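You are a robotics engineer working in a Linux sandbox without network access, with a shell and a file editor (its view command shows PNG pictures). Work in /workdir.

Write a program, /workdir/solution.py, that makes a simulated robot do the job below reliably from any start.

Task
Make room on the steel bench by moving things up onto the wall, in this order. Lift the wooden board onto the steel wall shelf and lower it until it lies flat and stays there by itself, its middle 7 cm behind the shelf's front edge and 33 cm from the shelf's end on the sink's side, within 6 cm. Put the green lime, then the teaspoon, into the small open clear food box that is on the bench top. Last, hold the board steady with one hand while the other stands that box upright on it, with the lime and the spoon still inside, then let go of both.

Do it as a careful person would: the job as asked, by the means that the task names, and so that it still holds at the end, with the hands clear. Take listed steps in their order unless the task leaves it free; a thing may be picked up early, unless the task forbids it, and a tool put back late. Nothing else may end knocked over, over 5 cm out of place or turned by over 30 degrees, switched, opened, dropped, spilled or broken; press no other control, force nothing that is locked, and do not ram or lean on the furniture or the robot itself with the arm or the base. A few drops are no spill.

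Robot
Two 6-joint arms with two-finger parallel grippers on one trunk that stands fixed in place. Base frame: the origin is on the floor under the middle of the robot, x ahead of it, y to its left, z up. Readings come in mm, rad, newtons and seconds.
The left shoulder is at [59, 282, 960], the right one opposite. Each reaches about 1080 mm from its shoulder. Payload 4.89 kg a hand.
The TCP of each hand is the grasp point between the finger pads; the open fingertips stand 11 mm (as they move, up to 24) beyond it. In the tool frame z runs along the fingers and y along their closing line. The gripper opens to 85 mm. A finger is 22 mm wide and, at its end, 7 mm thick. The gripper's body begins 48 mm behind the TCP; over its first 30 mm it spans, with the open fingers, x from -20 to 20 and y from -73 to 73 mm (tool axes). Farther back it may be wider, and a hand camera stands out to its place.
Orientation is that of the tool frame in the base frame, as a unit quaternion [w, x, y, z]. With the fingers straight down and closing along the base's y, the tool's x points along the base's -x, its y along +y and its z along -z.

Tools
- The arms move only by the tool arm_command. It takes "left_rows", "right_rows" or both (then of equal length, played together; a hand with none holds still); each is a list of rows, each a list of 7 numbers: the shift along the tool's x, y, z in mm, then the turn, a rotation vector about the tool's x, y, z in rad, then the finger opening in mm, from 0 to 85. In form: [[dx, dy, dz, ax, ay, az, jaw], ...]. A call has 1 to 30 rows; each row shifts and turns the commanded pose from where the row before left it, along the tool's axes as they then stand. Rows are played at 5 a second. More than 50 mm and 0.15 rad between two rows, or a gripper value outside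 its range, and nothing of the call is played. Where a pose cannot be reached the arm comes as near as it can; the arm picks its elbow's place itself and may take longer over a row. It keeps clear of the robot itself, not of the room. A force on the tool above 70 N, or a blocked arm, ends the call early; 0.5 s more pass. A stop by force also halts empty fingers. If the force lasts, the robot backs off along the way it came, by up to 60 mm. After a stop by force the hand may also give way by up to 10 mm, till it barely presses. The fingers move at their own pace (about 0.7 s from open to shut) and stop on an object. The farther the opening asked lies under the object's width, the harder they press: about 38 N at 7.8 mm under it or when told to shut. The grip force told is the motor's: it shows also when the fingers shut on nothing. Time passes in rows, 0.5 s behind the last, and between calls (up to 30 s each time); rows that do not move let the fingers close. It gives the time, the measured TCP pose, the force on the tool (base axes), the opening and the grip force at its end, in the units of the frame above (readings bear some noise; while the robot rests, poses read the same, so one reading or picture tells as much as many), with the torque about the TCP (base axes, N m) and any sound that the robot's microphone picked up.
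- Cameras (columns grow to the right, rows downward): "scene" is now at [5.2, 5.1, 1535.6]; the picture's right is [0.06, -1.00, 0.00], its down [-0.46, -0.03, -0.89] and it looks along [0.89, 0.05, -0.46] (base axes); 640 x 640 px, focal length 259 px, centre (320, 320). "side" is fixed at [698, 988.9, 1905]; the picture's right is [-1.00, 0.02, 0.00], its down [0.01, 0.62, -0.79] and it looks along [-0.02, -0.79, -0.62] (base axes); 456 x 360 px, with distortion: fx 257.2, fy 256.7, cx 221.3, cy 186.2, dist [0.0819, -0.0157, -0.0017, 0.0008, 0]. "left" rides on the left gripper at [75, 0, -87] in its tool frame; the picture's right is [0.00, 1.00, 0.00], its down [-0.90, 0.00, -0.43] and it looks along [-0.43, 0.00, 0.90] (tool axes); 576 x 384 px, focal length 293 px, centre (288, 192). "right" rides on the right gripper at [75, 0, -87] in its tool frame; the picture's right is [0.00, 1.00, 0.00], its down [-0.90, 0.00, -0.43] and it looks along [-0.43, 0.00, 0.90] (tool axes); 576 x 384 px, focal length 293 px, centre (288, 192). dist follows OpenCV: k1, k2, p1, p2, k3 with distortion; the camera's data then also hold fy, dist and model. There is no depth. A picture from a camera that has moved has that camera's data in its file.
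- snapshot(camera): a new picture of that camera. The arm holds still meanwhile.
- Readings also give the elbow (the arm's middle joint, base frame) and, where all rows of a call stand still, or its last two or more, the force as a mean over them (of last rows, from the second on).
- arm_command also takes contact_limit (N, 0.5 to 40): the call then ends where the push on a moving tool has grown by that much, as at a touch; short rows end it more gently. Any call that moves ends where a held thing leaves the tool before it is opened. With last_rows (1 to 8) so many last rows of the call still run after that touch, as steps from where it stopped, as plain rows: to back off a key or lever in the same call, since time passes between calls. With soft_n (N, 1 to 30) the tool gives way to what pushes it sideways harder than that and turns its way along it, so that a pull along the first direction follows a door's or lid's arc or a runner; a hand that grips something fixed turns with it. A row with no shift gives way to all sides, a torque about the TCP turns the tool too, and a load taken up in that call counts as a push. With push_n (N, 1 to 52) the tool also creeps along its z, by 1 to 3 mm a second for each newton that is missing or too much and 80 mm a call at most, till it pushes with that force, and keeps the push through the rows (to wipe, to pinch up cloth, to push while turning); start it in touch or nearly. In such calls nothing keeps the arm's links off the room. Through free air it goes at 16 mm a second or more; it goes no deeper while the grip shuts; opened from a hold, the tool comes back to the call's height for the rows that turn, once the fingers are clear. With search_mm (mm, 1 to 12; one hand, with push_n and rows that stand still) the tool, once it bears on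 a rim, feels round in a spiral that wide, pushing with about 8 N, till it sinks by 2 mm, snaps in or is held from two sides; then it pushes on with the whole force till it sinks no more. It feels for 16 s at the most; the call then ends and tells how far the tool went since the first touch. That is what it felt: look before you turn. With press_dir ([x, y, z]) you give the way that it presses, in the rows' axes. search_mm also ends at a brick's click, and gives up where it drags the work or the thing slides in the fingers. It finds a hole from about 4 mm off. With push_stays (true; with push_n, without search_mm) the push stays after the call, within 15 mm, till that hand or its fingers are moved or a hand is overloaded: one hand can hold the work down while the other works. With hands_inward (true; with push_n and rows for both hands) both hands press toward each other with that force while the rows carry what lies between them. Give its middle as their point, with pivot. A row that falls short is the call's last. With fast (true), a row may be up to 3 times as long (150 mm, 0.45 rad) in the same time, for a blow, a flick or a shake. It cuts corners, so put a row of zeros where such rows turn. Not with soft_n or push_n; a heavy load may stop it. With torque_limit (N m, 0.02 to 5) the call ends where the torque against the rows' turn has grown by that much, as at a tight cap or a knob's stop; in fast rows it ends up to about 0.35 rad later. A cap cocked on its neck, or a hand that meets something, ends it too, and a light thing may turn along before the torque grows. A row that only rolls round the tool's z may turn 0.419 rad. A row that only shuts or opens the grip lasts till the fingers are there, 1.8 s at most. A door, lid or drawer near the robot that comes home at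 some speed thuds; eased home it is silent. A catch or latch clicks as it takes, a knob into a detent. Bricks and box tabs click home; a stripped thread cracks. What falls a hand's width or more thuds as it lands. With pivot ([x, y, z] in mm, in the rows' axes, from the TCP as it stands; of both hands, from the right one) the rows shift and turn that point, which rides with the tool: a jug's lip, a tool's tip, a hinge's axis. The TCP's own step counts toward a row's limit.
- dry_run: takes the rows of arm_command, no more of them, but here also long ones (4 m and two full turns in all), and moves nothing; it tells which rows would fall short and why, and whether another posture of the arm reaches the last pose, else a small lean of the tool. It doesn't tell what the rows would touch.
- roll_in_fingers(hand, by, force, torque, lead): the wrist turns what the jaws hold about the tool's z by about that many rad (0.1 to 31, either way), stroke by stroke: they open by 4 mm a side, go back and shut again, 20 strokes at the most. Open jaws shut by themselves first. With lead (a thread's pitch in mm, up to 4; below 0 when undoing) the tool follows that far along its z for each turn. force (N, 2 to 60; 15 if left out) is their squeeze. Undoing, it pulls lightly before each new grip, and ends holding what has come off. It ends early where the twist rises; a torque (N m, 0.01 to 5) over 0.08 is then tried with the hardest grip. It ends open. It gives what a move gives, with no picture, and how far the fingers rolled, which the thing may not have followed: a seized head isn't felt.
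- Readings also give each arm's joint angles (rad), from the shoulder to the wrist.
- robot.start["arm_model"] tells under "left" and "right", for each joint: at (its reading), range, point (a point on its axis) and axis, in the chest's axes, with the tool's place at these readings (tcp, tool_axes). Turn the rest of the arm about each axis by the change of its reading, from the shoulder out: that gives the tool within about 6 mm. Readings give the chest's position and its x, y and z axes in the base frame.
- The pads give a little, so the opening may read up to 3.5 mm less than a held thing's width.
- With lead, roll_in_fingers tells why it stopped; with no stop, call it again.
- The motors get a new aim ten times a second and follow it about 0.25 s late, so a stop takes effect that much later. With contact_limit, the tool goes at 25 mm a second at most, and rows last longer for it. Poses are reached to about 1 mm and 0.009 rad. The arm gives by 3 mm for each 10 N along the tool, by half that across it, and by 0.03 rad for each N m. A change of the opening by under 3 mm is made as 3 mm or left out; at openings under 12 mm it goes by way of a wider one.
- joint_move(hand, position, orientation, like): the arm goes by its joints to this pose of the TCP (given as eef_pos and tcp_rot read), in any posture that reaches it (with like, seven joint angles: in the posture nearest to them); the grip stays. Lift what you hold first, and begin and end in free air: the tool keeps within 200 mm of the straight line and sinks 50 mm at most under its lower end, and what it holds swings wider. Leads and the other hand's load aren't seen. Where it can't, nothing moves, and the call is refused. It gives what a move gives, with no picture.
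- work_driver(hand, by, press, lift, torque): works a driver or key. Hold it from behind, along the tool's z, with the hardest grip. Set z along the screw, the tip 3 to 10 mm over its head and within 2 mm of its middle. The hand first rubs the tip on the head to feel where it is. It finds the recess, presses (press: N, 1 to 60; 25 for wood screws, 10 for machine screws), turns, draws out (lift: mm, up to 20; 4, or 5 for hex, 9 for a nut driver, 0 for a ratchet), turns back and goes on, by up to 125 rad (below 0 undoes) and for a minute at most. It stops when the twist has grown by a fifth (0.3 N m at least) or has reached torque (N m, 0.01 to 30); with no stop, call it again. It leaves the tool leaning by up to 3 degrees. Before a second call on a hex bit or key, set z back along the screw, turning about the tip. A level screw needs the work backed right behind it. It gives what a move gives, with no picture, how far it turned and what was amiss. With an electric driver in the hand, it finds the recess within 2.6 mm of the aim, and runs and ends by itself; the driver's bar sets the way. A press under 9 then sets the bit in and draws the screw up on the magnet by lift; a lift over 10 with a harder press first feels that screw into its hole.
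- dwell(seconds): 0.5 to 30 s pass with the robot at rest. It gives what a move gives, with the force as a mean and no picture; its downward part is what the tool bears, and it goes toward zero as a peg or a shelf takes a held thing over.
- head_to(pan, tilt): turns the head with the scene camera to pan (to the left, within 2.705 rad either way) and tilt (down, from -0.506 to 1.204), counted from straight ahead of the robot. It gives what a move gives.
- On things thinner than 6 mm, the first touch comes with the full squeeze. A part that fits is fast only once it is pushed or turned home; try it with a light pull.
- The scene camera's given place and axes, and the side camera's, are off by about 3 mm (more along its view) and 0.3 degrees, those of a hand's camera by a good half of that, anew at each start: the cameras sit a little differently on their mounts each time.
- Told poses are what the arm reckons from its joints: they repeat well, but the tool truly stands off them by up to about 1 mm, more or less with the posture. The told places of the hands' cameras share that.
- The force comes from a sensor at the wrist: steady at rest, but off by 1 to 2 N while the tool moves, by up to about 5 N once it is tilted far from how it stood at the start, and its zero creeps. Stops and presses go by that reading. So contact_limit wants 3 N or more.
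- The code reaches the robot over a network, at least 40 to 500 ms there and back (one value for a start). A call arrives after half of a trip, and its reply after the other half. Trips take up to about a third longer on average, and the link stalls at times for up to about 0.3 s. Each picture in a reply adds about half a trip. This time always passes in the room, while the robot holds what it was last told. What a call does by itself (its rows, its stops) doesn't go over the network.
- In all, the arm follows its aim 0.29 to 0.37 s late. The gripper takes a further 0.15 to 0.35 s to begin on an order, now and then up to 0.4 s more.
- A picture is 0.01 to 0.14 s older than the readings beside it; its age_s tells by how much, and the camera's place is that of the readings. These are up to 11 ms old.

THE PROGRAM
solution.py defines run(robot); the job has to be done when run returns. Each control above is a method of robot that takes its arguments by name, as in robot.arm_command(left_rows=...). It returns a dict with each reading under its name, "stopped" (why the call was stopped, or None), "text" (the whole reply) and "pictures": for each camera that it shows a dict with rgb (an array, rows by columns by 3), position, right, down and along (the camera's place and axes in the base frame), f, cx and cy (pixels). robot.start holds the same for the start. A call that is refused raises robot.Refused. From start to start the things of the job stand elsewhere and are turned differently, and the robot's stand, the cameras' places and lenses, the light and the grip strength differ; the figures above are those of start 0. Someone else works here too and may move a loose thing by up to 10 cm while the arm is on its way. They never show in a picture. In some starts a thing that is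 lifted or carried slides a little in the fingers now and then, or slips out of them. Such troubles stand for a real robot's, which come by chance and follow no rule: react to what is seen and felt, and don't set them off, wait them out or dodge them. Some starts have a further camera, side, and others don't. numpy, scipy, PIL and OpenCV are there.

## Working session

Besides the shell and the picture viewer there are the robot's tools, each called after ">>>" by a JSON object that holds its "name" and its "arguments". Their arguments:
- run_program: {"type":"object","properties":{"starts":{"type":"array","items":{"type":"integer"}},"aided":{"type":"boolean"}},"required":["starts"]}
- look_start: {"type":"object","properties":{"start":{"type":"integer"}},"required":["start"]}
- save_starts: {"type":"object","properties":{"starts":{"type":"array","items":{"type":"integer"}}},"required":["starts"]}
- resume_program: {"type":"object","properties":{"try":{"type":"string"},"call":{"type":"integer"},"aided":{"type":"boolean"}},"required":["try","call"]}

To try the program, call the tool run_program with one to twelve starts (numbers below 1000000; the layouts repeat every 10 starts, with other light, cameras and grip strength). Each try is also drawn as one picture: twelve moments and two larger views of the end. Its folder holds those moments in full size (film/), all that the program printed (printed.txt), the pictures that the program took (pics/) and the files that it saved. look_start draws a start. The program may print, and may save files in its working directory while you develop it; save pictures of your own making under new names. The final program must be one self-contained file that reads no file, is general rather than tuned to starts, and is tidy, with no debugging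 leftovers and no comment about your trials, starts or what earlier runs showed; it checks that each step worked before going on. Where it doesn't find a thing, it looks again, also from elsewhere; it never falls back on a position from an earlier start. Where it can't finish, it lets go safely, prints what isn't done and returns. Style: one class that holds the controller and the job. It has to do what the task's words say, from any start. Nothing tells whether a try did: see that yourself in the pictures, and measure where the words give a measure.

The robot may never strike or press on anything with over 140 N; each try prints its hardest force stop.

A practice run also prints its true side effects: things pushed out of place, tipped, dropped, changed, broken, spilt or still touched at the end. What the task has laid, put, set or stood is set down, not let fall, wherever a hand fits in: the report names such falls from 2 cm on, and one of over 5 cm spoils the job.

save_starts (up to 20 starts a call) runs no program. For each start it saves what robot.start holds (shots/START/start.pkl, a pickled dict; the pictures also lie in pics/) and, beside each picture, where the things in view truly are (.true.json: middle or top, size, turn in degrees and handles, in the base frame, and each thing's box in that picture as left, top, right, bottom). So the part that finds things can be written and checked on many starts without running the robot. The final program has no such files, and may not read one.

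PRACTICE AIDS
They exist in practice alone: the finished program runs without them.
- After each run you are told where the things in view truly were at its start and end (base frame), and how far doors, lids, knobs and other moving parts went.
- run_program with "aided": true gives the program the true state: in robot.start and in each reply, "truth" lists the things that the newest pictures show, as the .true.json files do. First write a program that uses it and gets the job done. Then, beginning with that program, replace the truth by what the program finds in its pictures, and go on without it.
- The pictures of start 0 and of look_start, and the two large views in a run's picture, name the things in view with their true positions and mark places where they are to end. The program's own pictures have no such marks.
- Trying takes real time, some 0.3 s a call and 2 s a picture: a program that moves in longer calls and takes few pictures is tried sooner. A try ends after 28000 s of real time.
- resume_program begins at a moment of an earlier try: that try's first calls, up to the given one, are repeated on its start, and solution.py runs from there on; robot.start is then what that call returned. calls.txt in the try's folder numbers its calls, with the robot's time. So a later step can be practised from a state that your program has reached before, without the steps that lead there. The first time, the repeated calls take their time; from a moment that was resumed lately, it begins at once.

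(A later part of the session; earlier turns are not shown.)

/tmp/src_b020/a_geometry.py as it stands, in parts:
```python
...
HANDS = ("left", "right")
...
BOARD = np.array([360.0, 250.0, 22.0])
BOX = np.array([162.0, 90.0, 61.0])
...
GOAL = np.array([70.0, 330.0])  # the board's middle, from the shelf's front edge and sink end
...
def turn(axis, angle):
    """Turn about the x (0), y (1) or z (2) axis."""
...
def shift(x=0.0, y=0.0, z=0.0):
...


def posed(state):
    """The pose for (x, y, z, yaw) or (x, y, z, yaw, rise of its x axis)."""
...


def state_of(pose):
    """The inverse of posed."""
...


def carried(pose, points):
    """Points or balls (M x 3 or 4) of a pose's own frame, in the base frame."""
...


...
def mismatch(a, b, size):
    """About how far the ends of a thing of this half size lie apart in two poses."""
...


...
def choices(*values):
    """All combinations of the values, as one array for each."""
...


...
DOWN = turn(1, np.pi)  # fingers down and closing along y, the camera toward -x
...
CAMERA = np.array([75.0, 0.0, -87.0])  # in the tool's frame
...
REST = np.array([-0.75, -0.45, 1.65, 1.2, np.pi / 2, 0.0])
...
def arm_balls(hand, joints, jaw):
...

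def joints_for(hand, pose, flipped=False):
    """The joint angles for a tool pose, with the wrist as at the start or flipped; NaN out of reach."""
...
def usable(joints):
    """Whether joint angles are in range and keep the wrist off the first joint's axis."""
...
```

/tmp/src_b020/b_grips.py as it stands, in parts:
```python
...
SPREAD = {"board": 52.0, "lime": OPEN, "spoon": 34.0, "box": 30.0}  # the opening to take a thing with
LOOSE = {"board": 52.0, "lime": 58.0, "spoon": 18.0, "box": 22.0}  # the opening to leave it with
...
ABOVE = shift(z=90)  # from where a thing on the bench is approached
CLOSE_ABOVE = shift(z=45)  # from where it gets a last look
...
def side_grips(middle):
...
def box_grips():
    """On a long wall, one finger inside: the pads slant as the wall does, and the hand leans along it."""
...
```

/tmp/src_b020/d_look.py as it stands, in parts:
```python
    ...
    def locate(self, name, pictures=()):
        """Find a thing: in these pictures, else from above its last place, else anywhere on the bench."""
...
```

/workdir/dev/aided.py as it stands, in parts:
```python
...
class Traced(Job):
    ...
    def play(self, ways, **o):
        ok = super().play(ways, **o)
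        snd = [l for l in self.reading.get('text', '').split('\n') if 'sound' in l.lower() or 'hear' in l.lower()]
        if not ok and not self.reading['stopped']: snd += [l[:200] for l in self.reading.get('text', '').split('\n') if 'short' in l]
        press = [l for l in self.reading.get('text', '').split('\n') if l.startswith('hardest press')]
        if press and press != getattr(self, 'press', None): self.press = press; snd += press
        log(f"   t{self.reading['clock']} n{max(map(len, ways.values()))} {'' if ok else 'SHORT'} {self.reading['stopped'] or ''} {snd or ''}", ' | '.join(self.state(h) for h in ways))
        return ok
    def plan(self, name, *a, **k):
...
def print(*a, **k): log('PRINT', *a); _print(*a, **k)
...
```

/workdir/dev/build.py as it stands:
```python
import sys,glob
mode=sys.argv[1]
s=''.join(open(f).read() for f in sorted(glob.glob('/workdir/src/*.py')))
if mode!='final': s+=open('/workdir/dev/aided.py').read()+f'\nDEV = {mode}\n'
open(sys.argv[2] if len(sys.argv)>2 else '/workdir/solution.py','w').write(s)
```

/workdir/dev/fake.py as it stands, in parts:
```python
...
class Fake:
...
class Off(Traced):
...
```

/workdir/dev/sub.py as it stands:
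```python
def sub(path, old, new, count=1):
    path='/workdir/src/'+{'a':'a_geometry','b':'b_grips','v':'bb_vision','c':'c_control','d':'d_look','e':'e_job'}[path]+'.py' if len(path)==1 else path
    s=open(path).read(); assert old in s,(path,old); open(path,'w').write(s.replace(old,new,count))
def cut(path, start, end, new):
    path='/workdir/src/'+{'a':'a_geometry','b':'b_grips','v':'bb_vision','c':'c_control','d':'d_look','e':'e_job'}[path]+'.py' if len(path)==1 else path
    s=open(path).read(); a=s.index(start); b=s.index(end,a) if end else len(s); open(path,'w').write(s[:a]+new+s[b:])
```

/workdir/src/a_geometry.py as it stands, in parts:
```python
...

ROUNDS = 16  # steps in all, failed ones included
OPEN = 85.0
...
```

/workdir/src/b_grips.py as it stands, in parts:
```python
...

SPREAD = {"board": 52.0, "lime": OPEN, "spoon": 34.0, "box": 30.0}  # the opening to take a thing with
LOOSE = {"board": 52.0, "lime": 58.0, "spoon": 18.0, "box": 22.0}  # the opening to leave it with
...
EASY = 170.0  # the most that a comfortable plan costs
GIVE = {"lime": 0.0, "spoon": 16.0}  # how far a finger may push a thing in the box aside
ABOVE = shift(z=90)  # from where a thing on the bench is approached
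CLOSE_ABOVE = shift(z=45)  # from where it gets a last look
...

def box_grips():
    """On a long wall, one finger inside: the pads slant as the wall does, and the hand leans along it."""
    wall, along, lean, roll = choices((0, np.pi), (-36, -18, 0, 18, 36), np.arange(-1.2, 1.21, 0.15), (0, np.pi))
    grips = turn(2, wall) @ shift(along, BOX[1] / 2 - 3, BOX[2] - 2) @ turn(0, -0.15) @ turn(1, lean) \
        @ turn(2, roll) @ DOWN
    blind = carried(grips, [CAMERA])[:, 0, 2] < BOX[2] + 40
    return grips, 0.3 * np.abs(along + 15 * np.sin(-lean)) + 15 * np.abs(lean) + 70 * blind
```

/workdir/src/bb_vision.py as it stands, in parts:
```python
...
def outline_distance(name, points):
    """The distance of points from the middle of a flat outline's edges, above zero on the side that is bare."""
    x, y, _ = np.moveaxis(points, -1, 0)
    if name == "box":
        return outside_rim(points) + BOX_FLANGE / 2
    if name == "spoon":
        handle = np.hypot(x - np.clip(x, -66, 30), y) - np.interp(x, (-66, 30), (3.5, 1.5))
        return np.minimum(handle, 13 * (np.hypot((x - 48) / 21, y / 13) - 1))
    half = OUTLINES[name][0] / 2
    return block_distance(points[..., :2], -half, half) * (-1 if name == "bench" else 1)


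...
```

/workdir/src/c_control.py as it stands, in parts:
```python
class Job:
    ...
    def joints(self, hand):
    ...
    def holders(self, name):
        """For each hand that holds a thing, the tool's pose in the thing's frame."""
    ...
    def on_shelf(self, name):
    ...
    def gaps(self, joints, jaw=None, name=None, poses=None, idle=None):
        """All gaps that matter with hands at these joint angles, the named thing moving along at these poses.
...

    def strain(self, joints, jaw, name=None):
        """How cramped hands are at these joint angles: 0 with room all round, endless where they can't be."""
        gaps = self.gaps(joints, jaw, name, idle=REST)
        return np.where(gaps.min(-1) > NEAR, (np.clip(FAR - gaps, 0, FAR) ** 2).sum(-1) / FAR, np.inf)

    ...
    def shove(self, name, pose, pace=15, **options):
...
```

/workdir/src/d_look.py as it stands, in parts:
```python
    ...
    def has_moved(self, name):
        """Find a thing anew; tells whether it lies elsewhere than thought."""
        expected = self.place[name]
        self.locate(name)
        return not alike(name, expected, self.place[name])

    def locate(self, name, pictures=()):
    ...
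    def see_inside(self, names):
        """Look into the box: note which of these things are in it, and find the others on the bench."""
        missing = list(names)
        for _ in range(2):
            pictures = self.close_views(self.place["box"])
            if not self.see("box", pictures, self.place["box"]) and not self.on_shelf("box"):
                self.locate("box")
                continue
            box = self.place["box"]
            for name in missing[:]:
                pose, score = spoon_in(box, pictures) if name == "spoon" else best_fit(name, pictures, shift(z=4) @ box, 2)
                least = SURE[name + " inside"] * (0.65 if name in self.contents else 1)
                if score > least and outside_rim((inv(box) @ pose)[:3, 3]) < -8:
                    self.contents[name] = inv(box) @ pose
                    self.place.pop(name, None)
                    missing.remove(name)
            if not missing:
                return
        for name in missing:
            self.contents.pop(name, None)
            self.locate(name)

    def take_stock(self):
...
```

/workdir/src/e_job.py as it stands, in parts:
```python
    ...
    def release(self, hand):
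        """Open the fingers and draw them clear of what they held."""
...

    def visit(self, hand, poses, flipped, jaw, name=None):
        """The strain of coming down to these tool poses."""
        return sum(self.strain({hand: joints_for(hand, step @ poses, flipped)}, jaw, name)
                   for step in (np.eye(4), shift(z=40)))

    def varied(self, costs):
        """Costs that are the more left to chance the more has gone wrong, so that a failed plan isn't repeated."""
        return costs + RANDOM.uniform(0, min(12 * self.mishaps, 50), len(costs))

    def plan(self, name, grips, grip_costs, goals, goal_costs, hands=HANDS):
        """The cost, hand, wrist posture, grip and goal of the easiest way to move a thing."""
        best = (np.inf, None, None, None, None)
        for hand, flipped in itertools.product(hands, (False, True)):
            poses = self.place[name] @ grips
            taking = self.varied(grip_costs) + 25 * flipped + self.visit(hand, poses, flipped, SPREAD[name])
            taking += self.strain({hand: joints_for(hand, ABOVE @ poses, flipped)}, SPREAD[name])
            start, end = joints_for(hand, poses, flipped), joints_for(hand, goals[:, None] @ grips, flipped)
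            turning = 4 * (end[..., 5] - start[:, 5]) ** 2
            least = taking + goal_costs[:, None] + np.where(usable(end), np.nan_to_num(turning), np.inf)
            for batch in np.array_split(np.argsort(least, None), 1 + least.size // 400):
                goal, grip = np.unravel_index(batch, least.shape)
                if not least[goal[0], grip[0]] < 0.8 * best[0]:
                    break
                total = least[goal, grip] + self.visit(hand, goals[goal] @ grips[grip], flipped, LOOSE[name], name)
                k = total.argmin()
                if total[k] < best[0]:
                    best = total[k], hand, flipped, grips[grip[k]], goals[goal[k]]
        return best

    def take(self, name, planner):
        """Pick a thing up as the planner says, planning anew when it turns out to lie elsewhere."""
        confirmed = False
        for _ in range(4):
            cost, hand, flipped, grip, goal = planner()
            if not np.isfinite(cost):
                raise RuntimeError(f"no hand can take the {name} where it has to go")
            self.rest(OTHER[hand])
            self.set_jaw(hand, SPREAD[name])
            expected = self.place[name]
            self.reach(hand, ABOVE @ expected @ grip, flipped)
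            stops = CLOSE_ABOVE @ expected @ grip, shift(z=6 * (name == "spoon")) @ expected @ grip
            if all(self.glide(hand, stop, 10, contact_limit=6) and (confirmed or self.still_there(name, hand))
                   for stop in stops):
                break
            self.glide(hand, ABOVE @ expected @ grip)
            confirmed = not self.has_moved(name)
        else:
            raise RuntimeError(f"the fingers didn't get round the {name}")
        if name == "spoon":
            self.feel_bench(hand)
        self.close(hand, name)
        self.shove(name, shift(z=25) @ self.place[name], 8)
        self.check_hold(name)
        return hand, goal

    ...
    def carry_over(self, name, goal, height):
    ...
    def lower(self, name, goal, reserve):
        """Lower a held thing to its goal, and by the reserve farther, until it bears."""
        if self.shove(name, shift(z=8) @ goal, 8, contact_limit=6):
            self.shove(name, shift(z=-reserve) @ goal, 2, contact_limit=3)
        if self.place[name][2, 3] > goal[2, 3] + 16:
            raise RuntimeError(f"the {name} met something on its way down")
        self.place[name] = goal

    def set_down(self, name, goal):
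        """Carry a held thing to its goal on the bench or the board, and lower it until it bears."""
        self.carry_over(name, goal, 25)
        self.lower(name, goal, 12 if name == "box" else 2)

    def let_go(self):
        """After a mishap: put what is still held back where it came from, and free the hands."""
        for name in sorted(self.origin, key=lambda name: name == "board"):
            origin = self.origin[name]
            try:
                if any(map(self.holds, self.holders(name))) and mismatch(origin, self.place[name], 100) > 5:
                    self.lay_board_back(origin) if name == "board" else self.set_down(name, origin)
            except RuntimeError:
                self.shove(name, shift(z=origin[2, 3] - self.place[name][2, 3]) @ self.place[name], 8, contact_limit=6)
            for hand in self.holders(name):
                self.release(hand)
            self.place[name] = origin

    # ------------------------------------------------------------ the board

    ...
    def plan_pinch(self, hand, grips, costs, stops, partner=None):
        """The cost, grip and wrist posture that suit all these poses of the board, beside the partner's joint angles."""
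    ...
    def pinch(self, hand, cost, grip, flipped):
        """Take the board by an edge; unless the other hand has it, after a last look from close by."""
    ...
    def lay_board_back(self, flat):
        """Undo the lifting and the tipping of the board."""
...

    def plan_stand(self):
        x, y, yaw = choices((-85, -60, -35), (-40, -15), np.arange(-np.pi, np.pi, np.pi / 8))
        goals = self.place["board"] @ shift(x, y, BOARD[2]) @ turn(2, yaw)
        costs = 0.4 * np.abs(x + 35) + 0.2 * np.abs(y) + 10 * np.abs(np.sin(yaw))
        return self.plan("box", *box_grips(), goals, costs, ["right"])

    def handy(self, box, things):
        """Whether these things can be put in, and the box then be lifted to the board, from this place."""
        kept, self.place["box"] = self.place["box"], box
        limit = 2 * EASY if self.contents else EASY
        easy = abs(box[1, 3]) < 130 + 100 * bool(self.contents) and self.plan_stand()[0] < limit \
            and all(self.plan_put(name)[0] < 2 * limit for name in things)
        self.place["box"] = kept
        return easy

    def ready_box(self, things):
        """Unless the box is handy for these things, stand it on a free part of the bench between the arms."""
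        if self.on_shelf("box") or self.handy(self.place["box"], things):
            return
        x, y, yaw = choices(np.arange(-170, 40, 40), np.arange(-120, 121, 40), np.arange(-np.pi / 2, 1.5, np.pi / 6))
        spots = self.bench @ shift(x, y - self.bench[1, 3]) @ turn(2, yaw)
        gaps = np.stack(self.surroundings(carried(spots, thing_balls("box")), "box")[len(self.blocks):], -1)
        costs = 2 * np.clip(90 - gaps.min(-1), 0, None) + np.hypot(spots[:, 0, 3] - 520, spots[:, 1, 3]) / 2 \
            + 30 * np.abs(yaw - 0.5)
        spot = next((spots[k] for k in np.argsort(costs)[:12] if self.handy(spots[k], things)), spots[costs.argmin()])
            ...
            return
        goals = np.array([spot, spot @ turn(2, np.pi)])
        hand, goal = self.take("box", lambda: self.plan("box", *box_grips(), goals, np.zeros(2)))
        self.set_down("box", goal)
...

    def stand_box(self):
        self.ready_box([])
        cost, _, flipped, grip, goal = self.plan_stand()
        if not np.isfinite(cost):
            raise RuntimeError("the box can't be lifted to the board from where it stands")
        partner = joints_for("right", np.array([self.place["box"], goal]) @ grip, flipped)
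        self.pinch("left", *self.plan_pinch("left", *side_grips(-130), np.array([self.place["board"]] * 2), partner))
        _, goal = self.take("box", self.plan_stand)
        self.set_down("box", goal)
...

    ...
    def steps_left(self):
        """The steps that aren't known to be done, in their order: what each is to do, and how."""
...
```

```bash
cd /workdir; for f in runs/019_*/log.txt runs/020_*/log.txt; do if grep -q "PRINT Done" $f; then echo -n "$f: "; tac $f | awk '/^see_inside/{exit} /match|fit|inside/{print}' | tac | tr '\n' ';' | sed 's/  */ /g'; echo; fi; done
```

```text
runs/019_start130/log.txt:  match box 2 0.15 err [-1 -2 0 -2]; fit lime 2 0.83 err [ 0 -3 -1 22]; inside spoon 2 0.32 err [10 1 0 -1];
runs/019_start134/log.txt:  match box 2 0.11 err [-54 105 0 -67]; fit lime 2 0.42 err [10 3 -3 6]; inside spoon 2 0.11 err [ -34 -13 0 -177]; match box 2 0.21 err [-3 0 0 0]; fit lime 2 0.73 err [-3 1 -1 -1]; inside spoon 2 0.34 err [-27 18 0 -39];
runs/019_start137/log.txt:  match box 2 0.17 err [-3 3 0 1]; fit lime 2 0.61 err [-2 2 -3 -4]; inside spoon 2 0.31 err [ 9 -5 0 0];
runs/019_start139/log.txt:  match box 2 0.15 err [-2 -3 0 0]; fit lime 2 0.9 err [ 0 1 0 -18]; inside spoon 2 0.31 err [11 -1 0 2];
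runs/020_start140/log.txt:  match box 2 0.28 err [-3 -2 0 3]; fit lime 2 0.86 err [ 0 -2 -4 13]; inside spoon 2 0.44 err [6 1 0 0];
runs/020_start141/log.txt:  match box 2 0.36 err [-3 2 0 0]; fit lime 2 0.79 err [-1 0 -3 11]; inside spoon 2 0.23 err [-13 -21 0 28]; match box 2 0.25 err [ 1 -3 0 0]; inside spoon 2 0.27 err [6 1 0 1];
runs/020_start143/log.txt:  match box 2 0.3 err [-1 4 0 -2]; fit lime 2 0.8 err [-3 4 0 -2]; inside spoon 2 0.3 err [ -3 6 0 -13];
runs/020_start145/log.txt:  match box 2 0.31 err [ 1 2 0 -1]; fit lime 2 0.77 err [ 0 0 -2 -7]; inside spoon 2 0.41 err [9 1 0 2];
runs/020_start146/log.txt:  match box 2 0.37 err [ 1 -2 0 0]; fit lime 2 0.88 err [ 1 -2 1 0]; inside spoon 2 0.3 err [12 2 0 -2];
runs/020_start147/log.txt:  match box 2 0.25 err [ 3 2 0 -3]; fit lime 2 0.57 err [-1 0 -2 3]; inside spoon 2 0.35 err [-22 13 0 -42];
runs/020_start148/log.txt:  match box 2 0.23 err [ 2 0 0 -1]; fit lime 2 0.65 err [-1 5 0 70]; inside spoon 2 0.32 err [ 6 0 0 -1];
runs/020_start152/log.txt:  match box 2 0.34 err [ 1 3 0 -1]; fit lime 2 0.74 err [ 6 3 -4 86]; inside spoon 2 0.33 err [13 2 0 -3];
```

```bash
cd /workdir; python - <<'E'
exec(open('dev/sub.py').read())
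cut('b','def box_grips():',None,'''def box_grips(balance):
    """On a long wall near where the box balances, one finger inside: the pads slant as the wall does."""
    wall, off, lean, roll = choices((0, np.pi), (0, -9, 9, -18, 18, -32, 32), np.arange(-1.2, 1.21, 0.15), (0, np.pi))
    grips = shift(balance + off) @ turn(2, wall) @ shift(0, BOX[1] / 2 - 3, BOX[2] - 2) @ turn(0, -0.15) \\
        @ turn(1, lean) @ turn(2, roll) @ DOWN
    blind = carried(grips, [CAMERA])[:, 0, 2] < BOX[2] + 40
    return grips, 2.5 * np.abs(off) + 15 * np.abs(lean) + 70 * blind
''')
sub('b','"spoon": 34.0, "box": 30.0}','"spoon": 34.0, "box": 28.0}')
sub('b','GIVE = {"lime": 0.0, "spoon": 16.0}  # how far a finger may push a thing in the box aside\n',
'''GIVE = {"lime": 2.0, "spoon": 16.0}  # how far a finger may push a thing in the box aside
LIME_SHARE = 0.35  # of the filled box's weight
LIFT = {"lime": 25.0, "spoon": 25.0, "box": 50.0}  # how far a thing is moved straight up or down
''')
sub('a','''    if name == "box":
        x, y, z = choices(np.linspace(-1, 1, 5) * (BOX[0] / 2 - 15), (-30, 0, 30), (16, BOX[2] - 13))''',
'''    if name == "box":  # with some room under it, as it may sag in the fingers
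        x, y, z = choices(np.linspace(-1, 1, 5) * (BOX[0] / 2 - 15), (-30, 0, 30), (-4, 22, BOX[2] - 13))''')
sub('e','for step in (np.eye(4), shift(z=40)))','for step in (np.eye(4), shift(z=LIFT["box"])))')
sub('e','self.shove(name, shift(z=25) @ self.place[name], 8)','self.shove(name, shift(z=LIFT[name]) @ self.place[name], 8)')
sub('e','self.carry_over(name, goal, 25)','self.carry_over(name, goal, LIFT[name])')
sub('e','if self.shove(name, shift(z=8) @ goal, 8, contact_limit=6):','if self.shove(name, shift(z=8) @ goal, 8, contact_limit=8):')
cut('e','    def let_go(self):','    # ------------------------------------------------------------ the board','''    def underneath(self, name):
        """The pose in which a thing would come to lie from where it is held."""
        x, y, _, yaw, _ = state_of(self.place[name])
        overhang, thickness = (0, 0) if name == "board" else (BOARD[0] / 2 - GOAL[0], BOARD[2])
        up = self.on_shelf(name) and x > self.shelf[0, 3] - overhang
        return posed([x, y, self.shelf[2, 3] + thickness if up else self.bench[2, 3], yaw])

    def let_go(self):
        """After a mishap: put what is still held back where it came from, and free the hands."""
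        for name in sorted(self.origin, key=lambda name: name == "board"):
            place = self.origin[name]
            if not any(map(self.holds, self.holders(name))):
                place = self.underneath(name)
            elif mismatch(place, self.place[name], 100) > 5:
                try:
                    self.lay_board_back(place) if name == "board" else self.set_down(name, place)
                except RuntimeError:
                    place = self.underneath(name)
                    self.shove(name, place, 8, contact_limit=8)
            self.place[name] = place
            for hand in self.holders(name):
                self.release(hand)

''')
sub('e','''    def plan_stand(self):''','''    def plan_box(self, goals, costs, hands=HANDS):
        balance = LIME_SHARE * self.contents["lime"][0, 3] if "lime" in self.contents else 0.0
        return self.plan("box", *box_grips(balance), goals, costs, hands)

    def plan_stand(self):''')
sub('e','return self.plan("box", *box_grips(), goals, costs, ["right"])','return self.plan_box(goals, costs, ["right"])')
sub('e','lambda: self.plan("box", *box_grips(), goals, np.zeros(2))','lambda: self.plan_box(goals, np.zeros(2))')
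sub('d','''self.place["box"]) and not self.on_shelf("box"):''','''self.place["box"]):''')
sub('d','''            self.contents.pop(name, None)
            self.locate(name)
''','''            self.locate(name)
            self.contents.pop(name, None)
''')
sub('a','ROUNDS = 16','ROUNDS = 15')
sub('/workdir/dev/aided.py',"""        ok = super().play(ways, **o)
""","""        if self.reading['clock'] > 1500: raise KeyError('dev clock cap')
        ok = super().play(ways, **o)
""")
E
dev/fakes; for n in 0 1 2 3 4 5 6 7 8 9; do awk '/^stand_box/{f=1} f' /tmp/fake/log$n.txt | grep "plan box" | tail -1 | cut -c1-200; done
```

```text
Done.
0 ok clock 519.6 cpu 34.3 takes 3 mishaps 0 views 28 jumps 0 missed 0
Mishap: the left hand can't get at the board.
Mishap: the left hand can't get at the board.
Done.
1 ok clock 614.9 cpu 40.0 takes 3 mishaps 2 views 36 jumps 0 missed 0
Mishap: the left hand can't get at the board.
Mishap: the left hand can't get at the board.
Done.
2 ok clock 773.8 cpu 72.9 takes 4 mishaps 2 views 40 jumps 0 missed 0
Mishap: the left hand can't get at the board.
Done.
3 ok clock 723.5 cpu 56.3 takes 4 mishaps 1 views 34 jumps 0 missed 0
Mishap: the left hand can't get at the board.
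Mishap: the left hand can't get at the board.
Mishap: the left hand can't get at the board.
Mishap: the left hand can't get at the board.
Mishap: the left hand can't get at the board.
Mishap: the left hand can't get at the board.
Mishap: the left hand can't get at the board.
Mishap: the left hand can't get at the board.
Mishap: the left hand can't get at the board.
Mishap: the left hand can't get at the board.
Done.
4 ok clock 1087.7 cpu 103.4 takes 4 mishaps 10 views 70 jumps 0 missed 0
Mishap: the left hand can't get at the board.
Mishap: the left hand can't get at the board.
Mishap: the left hand can't get at the board.
Mishap: the left hand can't get at the board.
Mishap: the left hand can't get at the board.
Done.
5 ok clock 825.7 cpu 68.0 takes 4 mishaps 5 views 50 jumps 0 missed 0
Done.
6 ok clock 649.0 cpu 41.8 takes 4 mishaps 0 views 30 jumps 0 missed 0
Mishap: the left hand can't get at the board.
Mishap: the left hand can't get at the board.
Done.
7 ok clock 726.3 cpu 55.8 takes 4 mishaps 2 views 38 jumps 0 missed 0
Done.
8 ok clock 660.1 cpu 45.2 takes 4 mishaps 0 views 30 jumps 0 missed 0
Done.
9 ok clock 636.7 cpu 50.3 takes 4 mishaps 0 views 30 jumps 0 missed 0
 plan box 134.93 right False grip [ -9.6 -42.   59. ] z [ 0.87  0.07 -0.49] x [ 0.5  -0.13  0.86] goal [ 835. -165. 1432.    0.    0.] cpu 0.37
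 plan box 85.34 right False grip [-0.6 42.  59. ] z [-0.68 -0.11 -0.72] x [-0.73  0.1   0.67] goal [ 635.   -115.   1432.      2.75    0.  ] cpu 0.52
 plan box 137.1 right False grip [ -9.6 -42.   59. ] z [ 0.43  0.13 -0.89] x [-0.9   0.07 -0.43] goal [ 535. -140. 1432.    0.    0.] cpu 0.43
 plan box 171.78 right False grip [ 9.6 42.  59. ] z [-0.78 -0.09 -0.61] x [ 0.62 -0.12 -0.77] goal [ 635.    -65.   1432.     -3.14    0.  ] cpu 0.47
 plan box 174.19 right False grip [ 9.6 42.  59. ] z [-0.78 -0.09 -0.61] x [ 0.62 -0.12 -0.77] goal [ 635.   -115.   1432.     -3.14    0.  ] cpu 0.51
 plan box 169.48 right False grip [ -9.6 -42.   59. ] z [ 0.68  0.11 -0.72] x [-0.73  0.1  -0.67] goal [ 635. -115. 1432.    0.    0.] cpu 0.41
 plan box 164.36 right False grip [ -9.6 -42.   59. ] z [ 0.78  0.09 -0.61] x [-0.62  0.12 -0.77] goal [ 735. -115. 1432.    0.    0.] cpu 0.43
 plan box 176.55 right False grip [  9.6 -42.   59. ] z [-0.68  0.11 -0.72] x [ 0.73  0.1  -0.67] goal [ 635.   -115.   1432.     -2.75    0.  ] cpu 0.46
 plan box 165.63 right False grip [ 9.6 42.  59. ] z [-0.68 -0.11 -0.72] x [ 0.73 -0.1  -0.67] goal [ 685.   -115.   1432.     -3.14    0.  ] cpu 0.5
 plan box 131.62 right False grip [-9.6 42.  59. ] z [ 0.87 -0.07 -0.49] x [0.5  0.13 0.86] goal [ 835.   -215.   1432.      0.39    0.  ] cpu 0.38
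```

```bash
cd /workdir; for n in 1 4 5; do awk '/^stand_box/{f=1} f' /tmp/fake/log$n.txt | grep "plan box\|^ pinch" | head -12 | cut -c1-200; echo; done; for n in 0 1 2 3 4 5 6 7 8 9; do awk '/^stand_box/{f=1} f' /tmp/fake/log$n.txt | grep "^ pinch" | tail -1 | cut -c1-200; done
```

```text
 plan box 71.86 right False grip [ 8.4 42.  59. ] z [-0.68 -0.11 -0.72] x [-0.73  0.1   0.67] goal [ 635.   -115.   1432.      2.75    0.  ] cpu 0.37
 plan box 71.86 right False grip [ 8.4 42.  59. ] z [-0.68 -0.11 -0.72] x [-0.73  0.1   0.67] goal [ 635.   -115.   1432.      2.75    0.  ] cpu 0.38
 pinch left inf False [-157.02   95.25   11.  ] z [ 0.1 -1.   0. ] x [ 1.   0.1 -0. ]
 plan box 71.9 right False grip [ 8.4 42.  59. ] z [-0.68 -0.11 -0.72] x [-0.73  0.1   0.67] goal [ 635.   -115.   1432.      2.75    0.  ] cpu 0.53
 plan box 80.2 right False grip [ 8.4 42.  59. ] z [-0.78 -0.09 -0.61] x [-0.62  0.12  0.77] goal [ 635.   -115.   1432.      2.75    0.  ] cpu 0.54
 pinch left inf False [-157.02   95.25   11.  ] z [ 0.1 -1.   0. ] x [ 1.   0.1 -0. ]
 plan box 83.62 right False grip [-0.6 42.  59. ] z [-0.68 -0.11 -0.72] x [-0.73  0.1   0.67] goal [ 635.   -115.   1432.      2.75    0.  ] cpu 0.38
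 plan box 80.08 right False grip [  8.4 -42.   59. ] z [-0.78  0.09 -0.61] x [-0.62 -0.12  0.77] goal [ 635.   -115.   1432.     -3.14    0.  ] cpu 0.4
 pinch left 93.01 False [-134.74  100.73   11.  ] z [ 0.39 -0.92  0.  ] x [-0.92 -0.39  0.  ]
 plan box 85.34 right False grip [-0.6 42.  59. ] z [-0.68 -0.11 -0.72] x [-0.73  0.1   0.67] goal [ 635.   -115.   1432.      2.75    0.  ] cpu 0.52

 plan box 94.13 right False grip [ -8.4 -42.   59. ] z [ 0.68  0.11 -0.72] x [ 0.73 -0.1   0.67] goal [ 635.   -115.   1432.     -0.39    0.  ] cpu 0.53
 plan box 94.13 right False grip [ -8.4 -42.   59. ] z [ 0.68  0.11 -0.72] x [ 0.73 -0.1   0.67] goal [ 635.   -115.   1432.     -0.39    0.  ] cpu 0.56
 pinch left inf False [-157.02   95.25   11.  ] z [ 0.1 -1.   0. ] x [ 1.   0.1 -0. ]
 plan box 103.29 right False grip [ -8.4 -42.   59. ] z [ 0.68  0.11 -0.72] x [ 0.73 -0.1   0.67] goal [ 635.   -115.   1432.     -0.39    0.  ] cpu 0.36
 plan box 102.41 right False grip [ -8.4 -42.   59. ] z [ 0.68  0.11 -0.72] x [ 0.73 -0.1   0.67] goal [ 635.   -115.   1432.     -0.39    0.  ] cpu 0.33
 pinch left inf False [-157.02   95.25   11.  ] z [ 0.1 -1.   0. ] x [ 1.   0.1 -0. ]
 plan box 104.6 right False grip [ -8.4 -42.   59. ] z [ 0.68  0.11 -0.72] x [ 0.73 -0.1   0.67] goal [ 635.   -115.   1432.     -0.39    0.  ] cpu 0.36
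 plan box 105.84 right False grip [ -8.4 -42.   59. ] z [ 0.68  0.11 -0.72] x [ 0.73 -0.1   0.67] goal [ 635.   -115.   1432.     -0.39    0.  ] cpu 0.46
 pinch left inf False [-157.02   95.25   11.  ] z [ 0.1 -1.   0. ] x [ 1.   0.1 -0. ]
 plan box 106.67 right False grip [  0.6 -42.   59. ] z [ 0.68  0.11 -0.72] x [ 0.73 -0.1   0.67] goal [ 635.   -115.   1432.     -0.39    0.  ] cpu 0.61
 plan box 95.9 right False grip [ -8.4 -42.   59. ] z [ 0.68  0.11 -0.72] x [ 0.73 -0.1   0.67] goal [ 635.   -115.   1432.     -0.39    0.  ] cpu 0.53
 pinch left inf False [-157.02   95.25   11.  ] z [ 0.1 -1.   0. ] x [ 1.   0.1 -0. ]

 plan box 99.44 right False grip [ 8.4 42.  59. ] z [-0.68 -0.11 -0.72] x [-0.73  0.1   0.67] goal [ 635.   -115.   1432.      2.75    0.  ] cpu 0.42
 plan box 99.44 right False grip [ 8.4 42.  59. ] z [-0.68 -0.11 -0.72] x [-0.73  0.1   0.67] goal [ 635.   -115.   1432.      2.75    0.  ] cpu 0.4
 pinch left inf False [-157.02   95.25   11.  ] z [ 0.1 -1.   0. ] x [ 1.   0.1 -0. ]
 plan box 103.46 right False grip [ 8.4 42.  59. ] z [-0.68 -0.11 -0.72] x [-0.73  0.1   0.67] goal [ 635.   -115.   1432.      2.75    0.  ] cpu 0.49
 plan box 105.9 right False grip [ 8.4 42.  59. ] z [-0.68 -0.11 -0.72] x [-0.73  0.1   0.67] goal [ 635.   -115.   1432.      2.75    0.  ] cpu 0.47
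 pinch left inf False [-157.02   95.25   11.  ] z [ 0.1 -1.   0. ] x [ 1.   0.1 -0. ]
 plan box 99.83 right False grip [ 8.4 42.  59. ] z [-0.68 -0.11 -0.72] x [-0.73  0.1   0.67] goal [ 635.   -115.   1432.      2.75    0.  ] cpu 0.48
 plan box 119.64 right False grip [ 8.4 42.  59. ] z [-0.68 -0.11 -0.72] x [-0.73  0.1   0.67] goal [ 635.   -115.   1432.      2.75    0.  ] cpu 0.4
 pinch left inf False [-157.02   95.25   11.  ] z [ 0.1 -1.   0. ] x [ 1.   0.1 -0. ]
 plan box 118.51 right False grip [ 8.4 42.  59. ] z [-0.68 -0.11 -0.72] x [-0.73  0.1   0.67] goal [ 635.   -115.   1432.      2.75    0.  ] cpu 0.42
 plan box 119.93 right False grip [ 8.4 42.  59. ] z [-0.68 -0.11 -0.72] x [-0.73  0.1   0.67] goal [ 635.   -115.   1432.      2.75    0.  ] cpu 0.39
 pinch left inf False [-157.02   95.25   11.  ] z [ 0.1 -1.   0. ] x [ 1.   0.1 -0. ]

 pinch left 86.52 False [-118.02  103.07   11.  ] z [ 0.48 -0.88  0.  ] x [-0.88 -0.48  0.  ]
 pinch left 93.01 False [-134.74  100.73   11.  ] z [ 0.39 -0.92  0.  ] x [-0.92 -0.39  0.  ]
 pinch left 72.81 False [-118.02  103.07   11.  ] z [ 0.48 -0.88  0.  ] x [-0.88 -0.48  0.  ]
 pinch left 72.72 False [-116.75  105.63   11.  ] z [ 0.56 -0.83  0.  ] x [-0.83 -0.56  0.  ]
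 pinch left 79.76 False [-119.74  100.73   11.  ] z [ 0.39 -0.92  0.  ] x [-0.92 -0.39  0.  ]
 pinch left 86.68 False [-121.84   98.64   11.  ] z [ 0.3  -0.96  0.  ] x [-0.96 -0.3   0.  ]
 pinch left 83.03 False [-118.02  103.07   11.  ] z [ 0.48 -0.88  0.  ] x [-0.88 -0.48  0.  ]
 pinch left 77.38 False [-119.74  100.73   11.  ] z [ 0.39 -0.92  0.  ] x [-0.92 -0.39  0.  ]
 pinch left 90.32 False [-118.02  103.07   11.  ] z [ 0.48 -0.88  0.  ] x [-0.88 -0.48  0.  ]
 pinch left 99.86 False [-133.02  103.07   11.  ] z [ 0.48 -0.88  0.  ] x [-0.88 -0.48  0.  ]
```

```bash
cd /workdir; python - <<'E'
exec(open('dev/sub.py').read())
sub('e','np.array([self.place["box"], goal]) @ grip, flipped)','np.array([CLOSE_ABOVE @ self.place["box"], goal]) @ grip, flipped)')
E
dev/fakes; for n in 0 1 2 3 4 5 6 7 8 9; do awk '/^stand_box/{f=1} f' /tmp/fake/log$n.txt | grep "plan box\|^ pinch" | tail -2 | cut -c1-200; done
```

```text
Done.
0 ok clock 519.6 cpu 36.5 takes 3 mishaps 0 views 28 jumps 0 missed 0
Done.
1 ok clock 539.3 cpu 38.5 takes 3 mishaps 0 views 28 jumps 0 missed 0
Done.
2 ok clock 686.7 cpu 58.2 takes 4 mishaps 0 views 32 jumps 0 missed 0
Done.
3 ok clock 670.0 cpu 48.2 takes 4 mishaps 0 views 30 jumps 0 missed 0
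Done.
4 ok clock 638.2 cpu 42.7 takes 4 mishaps 0 views 30 jumps 0 missed 0
Done.
5 ok clock 650.1 cpu 47.8 takes 4 mishaps 0 views 30 jumps 0 missed 0
Done.
6 ok clock 661.5 cpu 42.6 takes 4 mishaps 0 views 30 jumps 0 missed 0
Done.
7 ok clock 641.6 cpu 44.3 takes 4 mishaps 0 views 30 jumps 0 missed 0
Done.
8 ok clock 636.5 cpu 41.5 takes 4 mishaps 0 views 30 jumps 0 missed 0
Done.
9 ok clock 640.0 cpu 42.9 takes 4 mishaps 0 views 30 jumps 0 missed 0
 pinch left 10.3 False [-118.02  103.07   11.  ] z [ 0.48 -0.88  0.  ] x [-0.88 -0.48  0.  ]
 plan box 134.93 right False grip [ -9.6 -42.   59. ] z [ 0.87  0.07 -0.49] x [ 0.5  -0.13  0.86] goal [ 835. -165. 1432.    0.    0.] cpu 0.44
 pinch left 1.33 False [-118.02  103.07   11.  ] z [ 0.48 -0.88  0.  ] x [-0.88 -0.48  0.  ]
 plan box 71.86 right False grip [ 8.4 42.  59. ] z [-0.68 -0.11 -0.72] x [-0.73  0.1   0.67] goal [ 635.   -115.   1432.      2.75    0.  ] cpu 0.62
 pinch left 14.15 False [-118.02  103.07   11.  ] z [ 0.48 -0.88  0.  ] x [-0.88 -0.48  0.  ]
 plan box 123.86 right False grip [ -9.6 -42.   59. ] z [ 0.43  0.13 -0.89] x [-0.9   0.07 -0.43] goal [ 535. -140. 1432.    0.    0.] cpu 0.55
 pinch left 10.74 False [-118.02  103.07   11.  ] z [ 0.48 -0.88  0.  ] x [-0.88 -0.48  0.  ]
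 plan box 164.81 right False grip [ 9.6 42.  59. ] z [-0.68 -0.11 -0.72] x [ 0.73 -0.1  -0.67] goal [ 635.    -65.   1432.     -3.14    0.  ] cpu 0.47
 pinch left 4.25 False [-118.02  103.07   11.  ] z [ 0.48 -0.88  0.  ] x [-0.88 -0.48  0.  ]
 plan box 163.33 right False grip [ 9.6 42.  59. ] z [-0.68 -0.11 -0.72] x [ 0.73 -0.1  -0.67] goal [ 635.   -115.   1432.     -3.14    0.  ] cpu 0.45
 pinch left 4.25 False [-118.02  103.07   11.  ] z [ 0.48 -0.88  0.  ] x [-0.88 -0.48  0.  ]
 plan box 163.33 right False grip [ -9.6 -42.   59. ] z [ 0.68  0.11 -0.72] x [-0.73  0.1  -0.67] goal [ 635. -115. 1432.    0.    0.] cpu 0.58
 pinch left 1.2 False [-118.02  103.07   11.  ] z [ 0.48 -0.88  0.  ] x [-0.88 -0.48  0.  ]
 plan box 164.36 right False grip [ -9.6 -42.   59. ] z [ 0.78  0.09 -0.61] x [-0.62  0.12 -0.77] goal [ 735. -115. 1432.    0.    0.] cpu 0.52
 pinch left 4.25 False [-118.02  103.07   11.  ] z [ 0.48 -0.88  0.  ] x [-0.88 -0.48  0.  ]
 plan box 163.33 right False grip [ 9.6 42.  59. ] z [-0.68 -0.11 -0.72] x [ 0.73 -0.1  -0.67] goal [ 635.   -115.   1432.     -3.14    0.  ] cpu 0.52
 pinch left 8.91 False [-118.02  103.07   11.  ] z [ 0.48 -0.88  0.  ] x [-0.88 -0.48  0.  ]
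 plan box 165.63 right False grip [ 9.6 42.  59. ] z [-0.68 -0.11 -0.72] x [ 0.73 -0.1  -0.67] goal [ 685.   -115.   1432.     -3.14    0.  ] cpu 0.32
 pinch left 22.51 False [-133.02  103.07   11.  ] z [ 0.48 -0.88  0.  ] x [-0.88 -0.48  0.  ]
 plan box 131.62 right False grip [-9.6 42.  59. ] z [ 0.87 -0.07 -0.49] x [0.5  0.13 0.86] goal [ 835.   -215.   1432.      0.39    0.  ] cpu 0.38
```

```bash
cd /workdir; cat > /tmp/t.py <<'E'
import sys
sys.argv=['x']; __name__='m'
exec(open('/workdir/dev/fake.py').read())
os.makedirs('/tmp/fake/x',exist_ok=True); os.chdir('/tmp/fake/x'); SEED=0
for n in (4,8):
    r=Fake(n); j=Off(r)
    for _ in range(4): j.steps_left()[0][1]()
    print(n,'box',state_of(j.place['box']),{k:state_of(v).round(2) for k,v in j.contents.items()})
    yaw0=state_of(j.place['box'])[3]; flip=np.pi*(abs(yaw0)>1.6)
    for x in (480,520,560,600):
      for y in (-80,0,80):
        out=[]
        for yaw in (-0.5,0,0.5,1.0):
            j.place['box']=posed([x,y,900,yaw+flip]); out.append(round(float(min(j.plan_stand()[0],999))))
        print(x,y,out)
E
python /tmp/t.py
```

```text
4 box [510.         -40.         900.          -2.61799388   0.        ] {'lime': array([-24.  ,   0.  ,  11.  ,   1.81,   0.  ]), 'spoon': array([ 3.24,  0.  , 45.27,  0.  , -0.7 ])}
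480 -80 [82, 93, 93, 88]
480 0 [80, 93, 95, 89]
480 80 [78, 94, 111, 91]
520 -80 [84, 93, 96, 87]
520 0 [82, 93, 113, 88]
520 80 [80, 93, 142, 101]
560 -80 [95, 93, 131, 87]
560 0 [96, 93, 148, 97]
560 80 [96, 93, 163, 101]
600 -80 [95, 93, 130, 89]
600 0 [95, 93, 163, 101]
600 80 [96, 93, 163, 104]
8 box [520.           0.         900.          -2.61799388   0.        ] {'lime': array([-24.  ,   0.  ,  11.  ,  -1.81,   0.  ]), 'spoon': array([ 3.24,  0.  , 45.27,  0.  , -0.7 ])}
480 -80 [89, 93, 97, 90]
480 0 [88, 92, 97, 91]
480 80 [85, 93, 99, 94]
520 -80 [90, 95, 96, 89]
520 0 [88, 96, 98, 91]
520 80 [86, 96, 137, 100]
560 -80 [90, 95, 96, 89]
560 0 [88, 96, 134, 90]
560 80 [86, 96, 165, 100]
600 -80 [97, 95, 128, 88]
600 0 [98, 96, 166, 100]
600 80 [99, 96, 165, 100]
```

```bash
cd /workdir; for n in 4 8; do awk '/^stand_box/{f=1} f' /tmp/fake/log$n.txt | grep "plan box\|^ pinch" | cut -c1-200; done; cat > /tmp/t.py <<'E'
import sys
sys.argv=['x']; __name__='m'
exec(open('/workdir/dev/fake.py').read())
os.makedirs('/tmp/fake/x',exist_ok=True); os.chdir('/tmp/fake/x'); SEED=0
for n in (4,):
    r=Fake(n); j=Off(r)
    for _ in range(4): j.steps_left()[0][1]()
    c,h,f,grip,goal=j.plan_stand(); print(c,state_of(goal),grip.round(2))
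    for gr in (grip,grip@turn(2,np.pi)):
      for p in (j.place['box'],shift(z=50)@j.place['box'],ABOVE@j.place['box'],goal,shift(z=50)@goal):
        q=joints_for(h,(p@gr)[None],f); G=j.gaps({h:q},28,'box' if p[2,3]>1200 else None,idle=REST)[0]; print(q.round(2),[(k,round(v)) for k,v in enumerate(G) if v<30 and np.isfinite(v)], np.isfinite(G).all())
E
python /tmp/t.py
```

```text
 plan box 94.13 right False grip [ -8.4 -42.   59. ] z [ 0.68  0.11 -0.72] x [ 0.73 -0.1   0.67] goal [ 635.   -115.   1432.     -0.39    0.  ] cpu 0.46
 plan box 94.13 right False grip [ -8.4 -42.   59. ] z [ 0.68  0.11 -0.72] x [ 0.73 -0.1   0.67] goal [ 635.   -115.   1432.     -0.39    0.  ] cpu 0.44
 pinch left 4.25 False [-118.02  103.07   11.  ] z [ 0.48 -0.88  0.  ] x [-0.88 -0.48  0.  ]
 plan box 163.33 right False grip [ 9.6 42.  59. ] z [-0.68 -0.11 -0.72] x [ 0.73 -0.1  -0.67] goal [ 635.   -115.   1432.     -3.14    0.  ] cpu 0.45
 plan box 97.45 right False grip [ -8.4 -42.   59. ] z [ 0.68  0.11 -0.72] x [ 0.73 -0.1   0.67] goal [ 685. -115. 1432.    0.    0.] cpu 0.49
 plan box 97.45 right False grip [ -8.4 -42.   59. ] z [ 0.68  0.11 -0.72] x [ 0.73 -0.1   0.67] goal [ 685. -115. 1432.    0.    0.] cpu 0.36
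 pinch left 8.91 False [-118.02  103.07   11.  ] z [ 0.48 -0.88  0.  ] x [-0.88 -0.48  0.  ]
 plan box 165.63 right False grip [ 9.6 42.  59. ] z [-0.68 -0.11 -0.72] x [ 0.73 -0.1  -0.67] goal [ 685.   -115.   1432.     -3.14    0.  ] cpu 0.32
94.1310143031711 [ 635.         -115.         1432.           -0.39269908    0.        ] [[  0.73  -0.     0.68  -8.4 ]
 [ -0.1   -0.99   0.11 -42.  ]
 [  0.67  -0.15  -0.72  59.  ]
 [  0.     0.     0.     1.  ]]
[[0.57 0.79 0.93 0.96 1.65 0.14]] [(11, 12), (12, 3), (13, 11)] True
[[0.57 0.77 0.83 0.84 1.65 0.14]] [(11, 25), (18, 27)] True
[[0.57 0.78 0.72 0.74 1.65 0.14]] [(18, 27)] True
[[ 0.4   0.19  0.76  1.61  1.99 -2.44]] [] True
[[ 0.4   0.33  0.4   1.38  1.99 -2.44]] [] True
[[ 0.57  0.79  0.93  0.96  1.65 -3.  ]] [] False
[[ 0.57  0.77  0.83  0.84  1.65 -3.  ]] [] False
[[ 0.57  0.78  0.72  0.74  1.65 -3.  ]] [] False
[[0.4  0.19 0.76 1.61 1.99 0.7 ]] [] True
[[0.4  0.33 0.4  1.38 1.99 0.7 ]] [] True
```

```bash
cd /workdir; cat > /tmp/t.py <<'E'
import sys
sys.argv=['x']; __name__='m'
exec(open('/workdir/dev/fake.py').read())
os.makedirs('/tmp/fake/x',exist_ok=True); os.chdir('/tmp/fake/x'); SEED=0
for n in (4,):
    r=Fake(n); j=Off(r)
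    for _ in range(4): j.steps_left()[0][1]()
    c,h,f,grip,goal=j.plan_stand(); print(c,state_of(goal),grip.round(2))
    partner = joints_for("right", np.array([CLOSE_ABOVE @ j.place["box"], goal]) @ grip, f)
    j.pinch("left", *j.plan_pinch("left", *side_grips(-130), np.array([j.place["board"]] * 2), partner))
    print(j.joints('left'))
    for gr in (grip,):
      for p in (j.place['box'],shift(z=50)@j.place['box'],ABOVE@j.place['box'],goal,shift(z=50)@goal):
        q=joints_for(h,(p@gr)[None],f); G=j.gaps({h:q},28,'box' if p[2,3]>1200 else None,idle=REST)[0]; print(q.round(2),[(k,round(v)) for k,v in enumerate(G) if v<30 and np.isfinite(v)], np.isfinite(G).all())
        A=arm_balls('right',q[0],28); B=arm_balls('left',j.joints('left'),85); D=np.linalg.norm(A[:,None,:3]-B[None,:,:3],axis=-1)-A[:,None,3]-B[None,:,3]; a,b=np.unravel_index(D.argmin(),D.shape); print(a,b,A[a].round(),B[b].round())
E
python /tmp/t.py
```

```text
94.1310143031711 [ 635.         -115.         1432.           -0.39269908    0.        ] [[  0.73  -0.     0.68  -8.4 ]
 [ -0.1   -0.99   0.11 -42.  ]
 [  0.67  -0.15  -0.72  59.  ]
 [  0.     0.     0.     1.  ]]
[0.17985363 0.04638042 1.68720876 3.30441123 0.67985591 1.5708001 ]
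[[0.57 0.79 0.93 0.96 1.65 0.14]] [(11, 12), (12, 3), (13, 11)] True
18 51 [ 553.   59. 1217.   48.] [ 524.   54. 1358.   13.]
[[0.57 0.77 0.83 0.84 1.65 0.14]] [(0, 10), (11, 25), (18, 27)] True
18 51 [ 553.   59. 1267.   48.] [ 524.   54. 1358.   13.]
[[0.57 0.78 0.72 0.74 1.65 0.14]] [(0, -27), (18, 27)] True
18 51 [ 553.   59. 1307.   48.] [ 524.   54. 1358.   13.]
[[ 0.4   0.19  0.76  1.61  1.99 -2.44]] [] True
53 30 [ 580.  -89. 1555.   17.] [ 549.   -7. 1468.    4.]
[[ 0.4   0.33  0.4   1.38  1.99 -2.44]] [] True
43 30 [ 604. -110. 1561.    8.] [ 549.   -7. 1468.    4.]
```

```bash
cd /workdir; python - <<'E'
exec(open('dev/sub.py').read())
sub('c','''    def strain(self, joints, jaw, name=None):''','''    def strain(self, joints, jaw, name=None, idle=REST):''')
sub('c','''gaps = self.gaps(joints, jaw, name, idle=REST)''','''gaps = self.gaps(joints, jaw, name, idle=idle)''')
cut('e','    def visit(self','    def varied(','')
cut('e','    def plan(self, name','    def take(self','''    def plan(self, name, grips, grip_costs, goals, goal_costs, hands=HANDS, idle=REST):
        """The cost, hand, wrist posture, grip and goal of the easiest way to move a thing."""
        def visit(poses, heights, jaw, skip=None):
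            return sum(self.strain({hand: joints_for(hand, shift(z=z) @ poses, flipped)}, jaw, skip, idle) for z in heights)

        best = (np.inf, None, None, None, None)
        for hand, flipped in itertools.product(hands, (False, True)):
            poses = self.place[name] @ grips
            taking = self.varied(grip_costs) + 25 * flipped + visit(poses, (0, 45, 90), SPREAD[name])
            start, end = joints_for(hand, poses, flipped), joints_for(hand, goals[:, None] @ grips, flipped)
            turning = 4 * (end[..., 5] - start[:, 5]) ** 2
            least = taking + goal_costs[:, None] + np.where(usable(end), np.nan_to_num(turning), np.inf)
            for batch in np.array_split(np.argsort(least, None), 1 + least.size // 400):
                goal, grip = np.unravel_index(batch, least.shape)
                if not least[goal[0], grip[0]] < 0.8 * best[0]:
                    break
                total = least[goal, grip] + visit(goals[goal] @ grips[grip], (0, LIFT["box"]), LOOSE[name], name)
                k = total.argmin()
                if total[k] < best[0]:
                    best = total[k], hand, flipped, grips[grip[k]], goals[goal[k]]
        return best

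''')
cut('e','    def plan_box(self','    def handy(','''    def plan_box(self, goals, costs, **options):
        balance = LIME_SHARE * self.contents["lime"][0, 3] if "lime" in self.contents else 0.0
        return self.plan("box", *box_grips(balance), goals, costs, **options)

    def plan_steady(self):
        """The left hand's pinch on the part of the board that stands out over the shelf's edge."""
        return self.plan_pinch("left", *side_grips(-130), self.place["board"][None])

    def plan_stand(self):
        """The right hand's way to stand the box on the board while the left one holds that."""
        _, grip, flipped = self.plan_steady()
        x, y, yaw = choices((-85, -60, -35), (-40, -15), np.arange(-np.pi, np.pi, np.pi / 8))
        goals = self.place["board"] @ shift(x, y, BOARD[2]) @ turn(2, yaw)
        costs = 0.4 * np.abs(x + 35) + 0.2 * np.abs(y) + 10 * np.abs(np.sin(yaw))
        return self.plan_box(goals, costs, hands=["right"], idle=joints_for("left", self.place["board"] @ grip, flipped))

''')
cut('e','''        cost, _, flipped, grip, goal = self.plan_stand()''','''        _, goal = self.take("box", self.plan_stand)''','''        if not np.isfinite(self.plan_stand()[0]):
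            raise RuntimeError("the box can't be lifted to the board from where it stands")
        self.pinch("left", *self.plan_steady())
''')
E
dev/fakes; for n in 0 1 2 3 4 5 6 7 8 9; do awk '/^stand_box/{f=1} f' /tmp/fake/log$n.txt | grep "plan box" | tail -1 | cut -c1-200; done
```

```text
Done.
0 ok clock 546.8 cpu 44.5 takes 3 mishaps 0 views 28 jumps 0 missed 0
Done.
1 ok clock 545.5 cpu 48.6 takes 3 mishaps 0 views 28 jumps 0 missed 0
Done.
2 ok clock 677.9 cpu 71.0 takes 4 mishaps 0 views 32 jumps 0 missed 0
Done.
3 ok clock 660.5 cpu 52.1 takes 4 mishaps 0 views 30 jumps 0 missed 0
Done.
4 ok clock 612.4 cpu 48.5 takes 4 mishaps 0 views 30 jumps 0 missed 0
Done.
5 ok clock 626.4 cpu 55.0 takes 4 mishaps 0 views 30 jumps 0 missed 0
Done.
6 ok clock 651.0 cpu 50.0 takes 4 mishaps 0 views 30 jumps 0 missed 0
Done.
7 ok clock 612.8 cpu 45.9 takes 4 mishaps 0 views 30 jumps 0 missed 0
Done.
8 ok clock 659.0 cpu 45.9 takes 4 mishaps 0 views 30 jumps 0 missed 0
Done.
9 ok clock 614.1 cpu 46.1 takes 4 mishaps 0 views 30 jumps 0 missed 0
 plan box 136.22 right False grip [ -9.6 -42.   59. ] z [ 0.87  0.07 -0.49] x [ 0.5  -0.13  0.86] goal [ 835. -165. 1432.    0.    0.] cpu 0.49
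 plan box 74.07 right False grip [ 8.4 42.  59. ] z [-0.68 -0.11 -0.72] x [-0.73  0.1   0.67] goal [ 635.   -115.   1432.      2.75    0.  ] cpu 0.58
 plan box 126.5 right False grip [ -9.6 -42.   59. ] z [ 0.43  0.13 -0.89] x [-0.9   0.07 -0.43] goal [ 535. -140. 1432.    0.    0.] cpu 0.56
 plan box 167.03 right False grip [ 9.6 42.  59. ] z [-0.68 -0.11 -0.72] x [ 0.73 -0.1  -0.67] goal [ 635.    -65.   1432.     -3.14    0.  ] cpu 0.46
 plan box 165.55 right False grip [ 9.6 42.  59. ] z [-0.68 -0.11 -0.72] x [ 0.73 -0.1  -0.67] goal [ 635.   -115.   1432.     -3.14    0.  ] cpu 0.44
 plan box 165.55 right False grip [ -9.6 -42.   59. ] z [ 0.68  0.11 -0.72] x [-0.73  0.1  -0.67] goal [ 635. -115. 1432.    0.    0.] cpu 0.56
 plan box 166.18 right False grip [ -9.6 -42.   59. ] z [ 0.78  0.09 -0.61] x [-0.62  0.12 -0.77] goal [ 735. -115. 1432.    0.    0.] cpu 0.51
 plan box 165.55 right False grip [ 9.6 42.  59. ] z [-0.68 -0.11 -0.72] x [ 0.73 -0.1  -0.67] goal [ 635.   -115.   1432.     -3.14    0.  ] cpu 0.46
 plan box 167.85 right False grip [ 9.6 42.  59. ] z [-0.68 -0.11 -0.72] x [ 0.73 -0.1  -0.67] goal [ 685.   -115.   1432.     -3.14    0.  ] cpu 0.51
 plan box 133.93 right False grip [-9.6 42.  59. ] z [ 0.87 -0.07 -0.49] x [0.5  0.13 0.86] goal [ 835.   -215.   1432.      0.39    0.  ] cpu 0.46
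```

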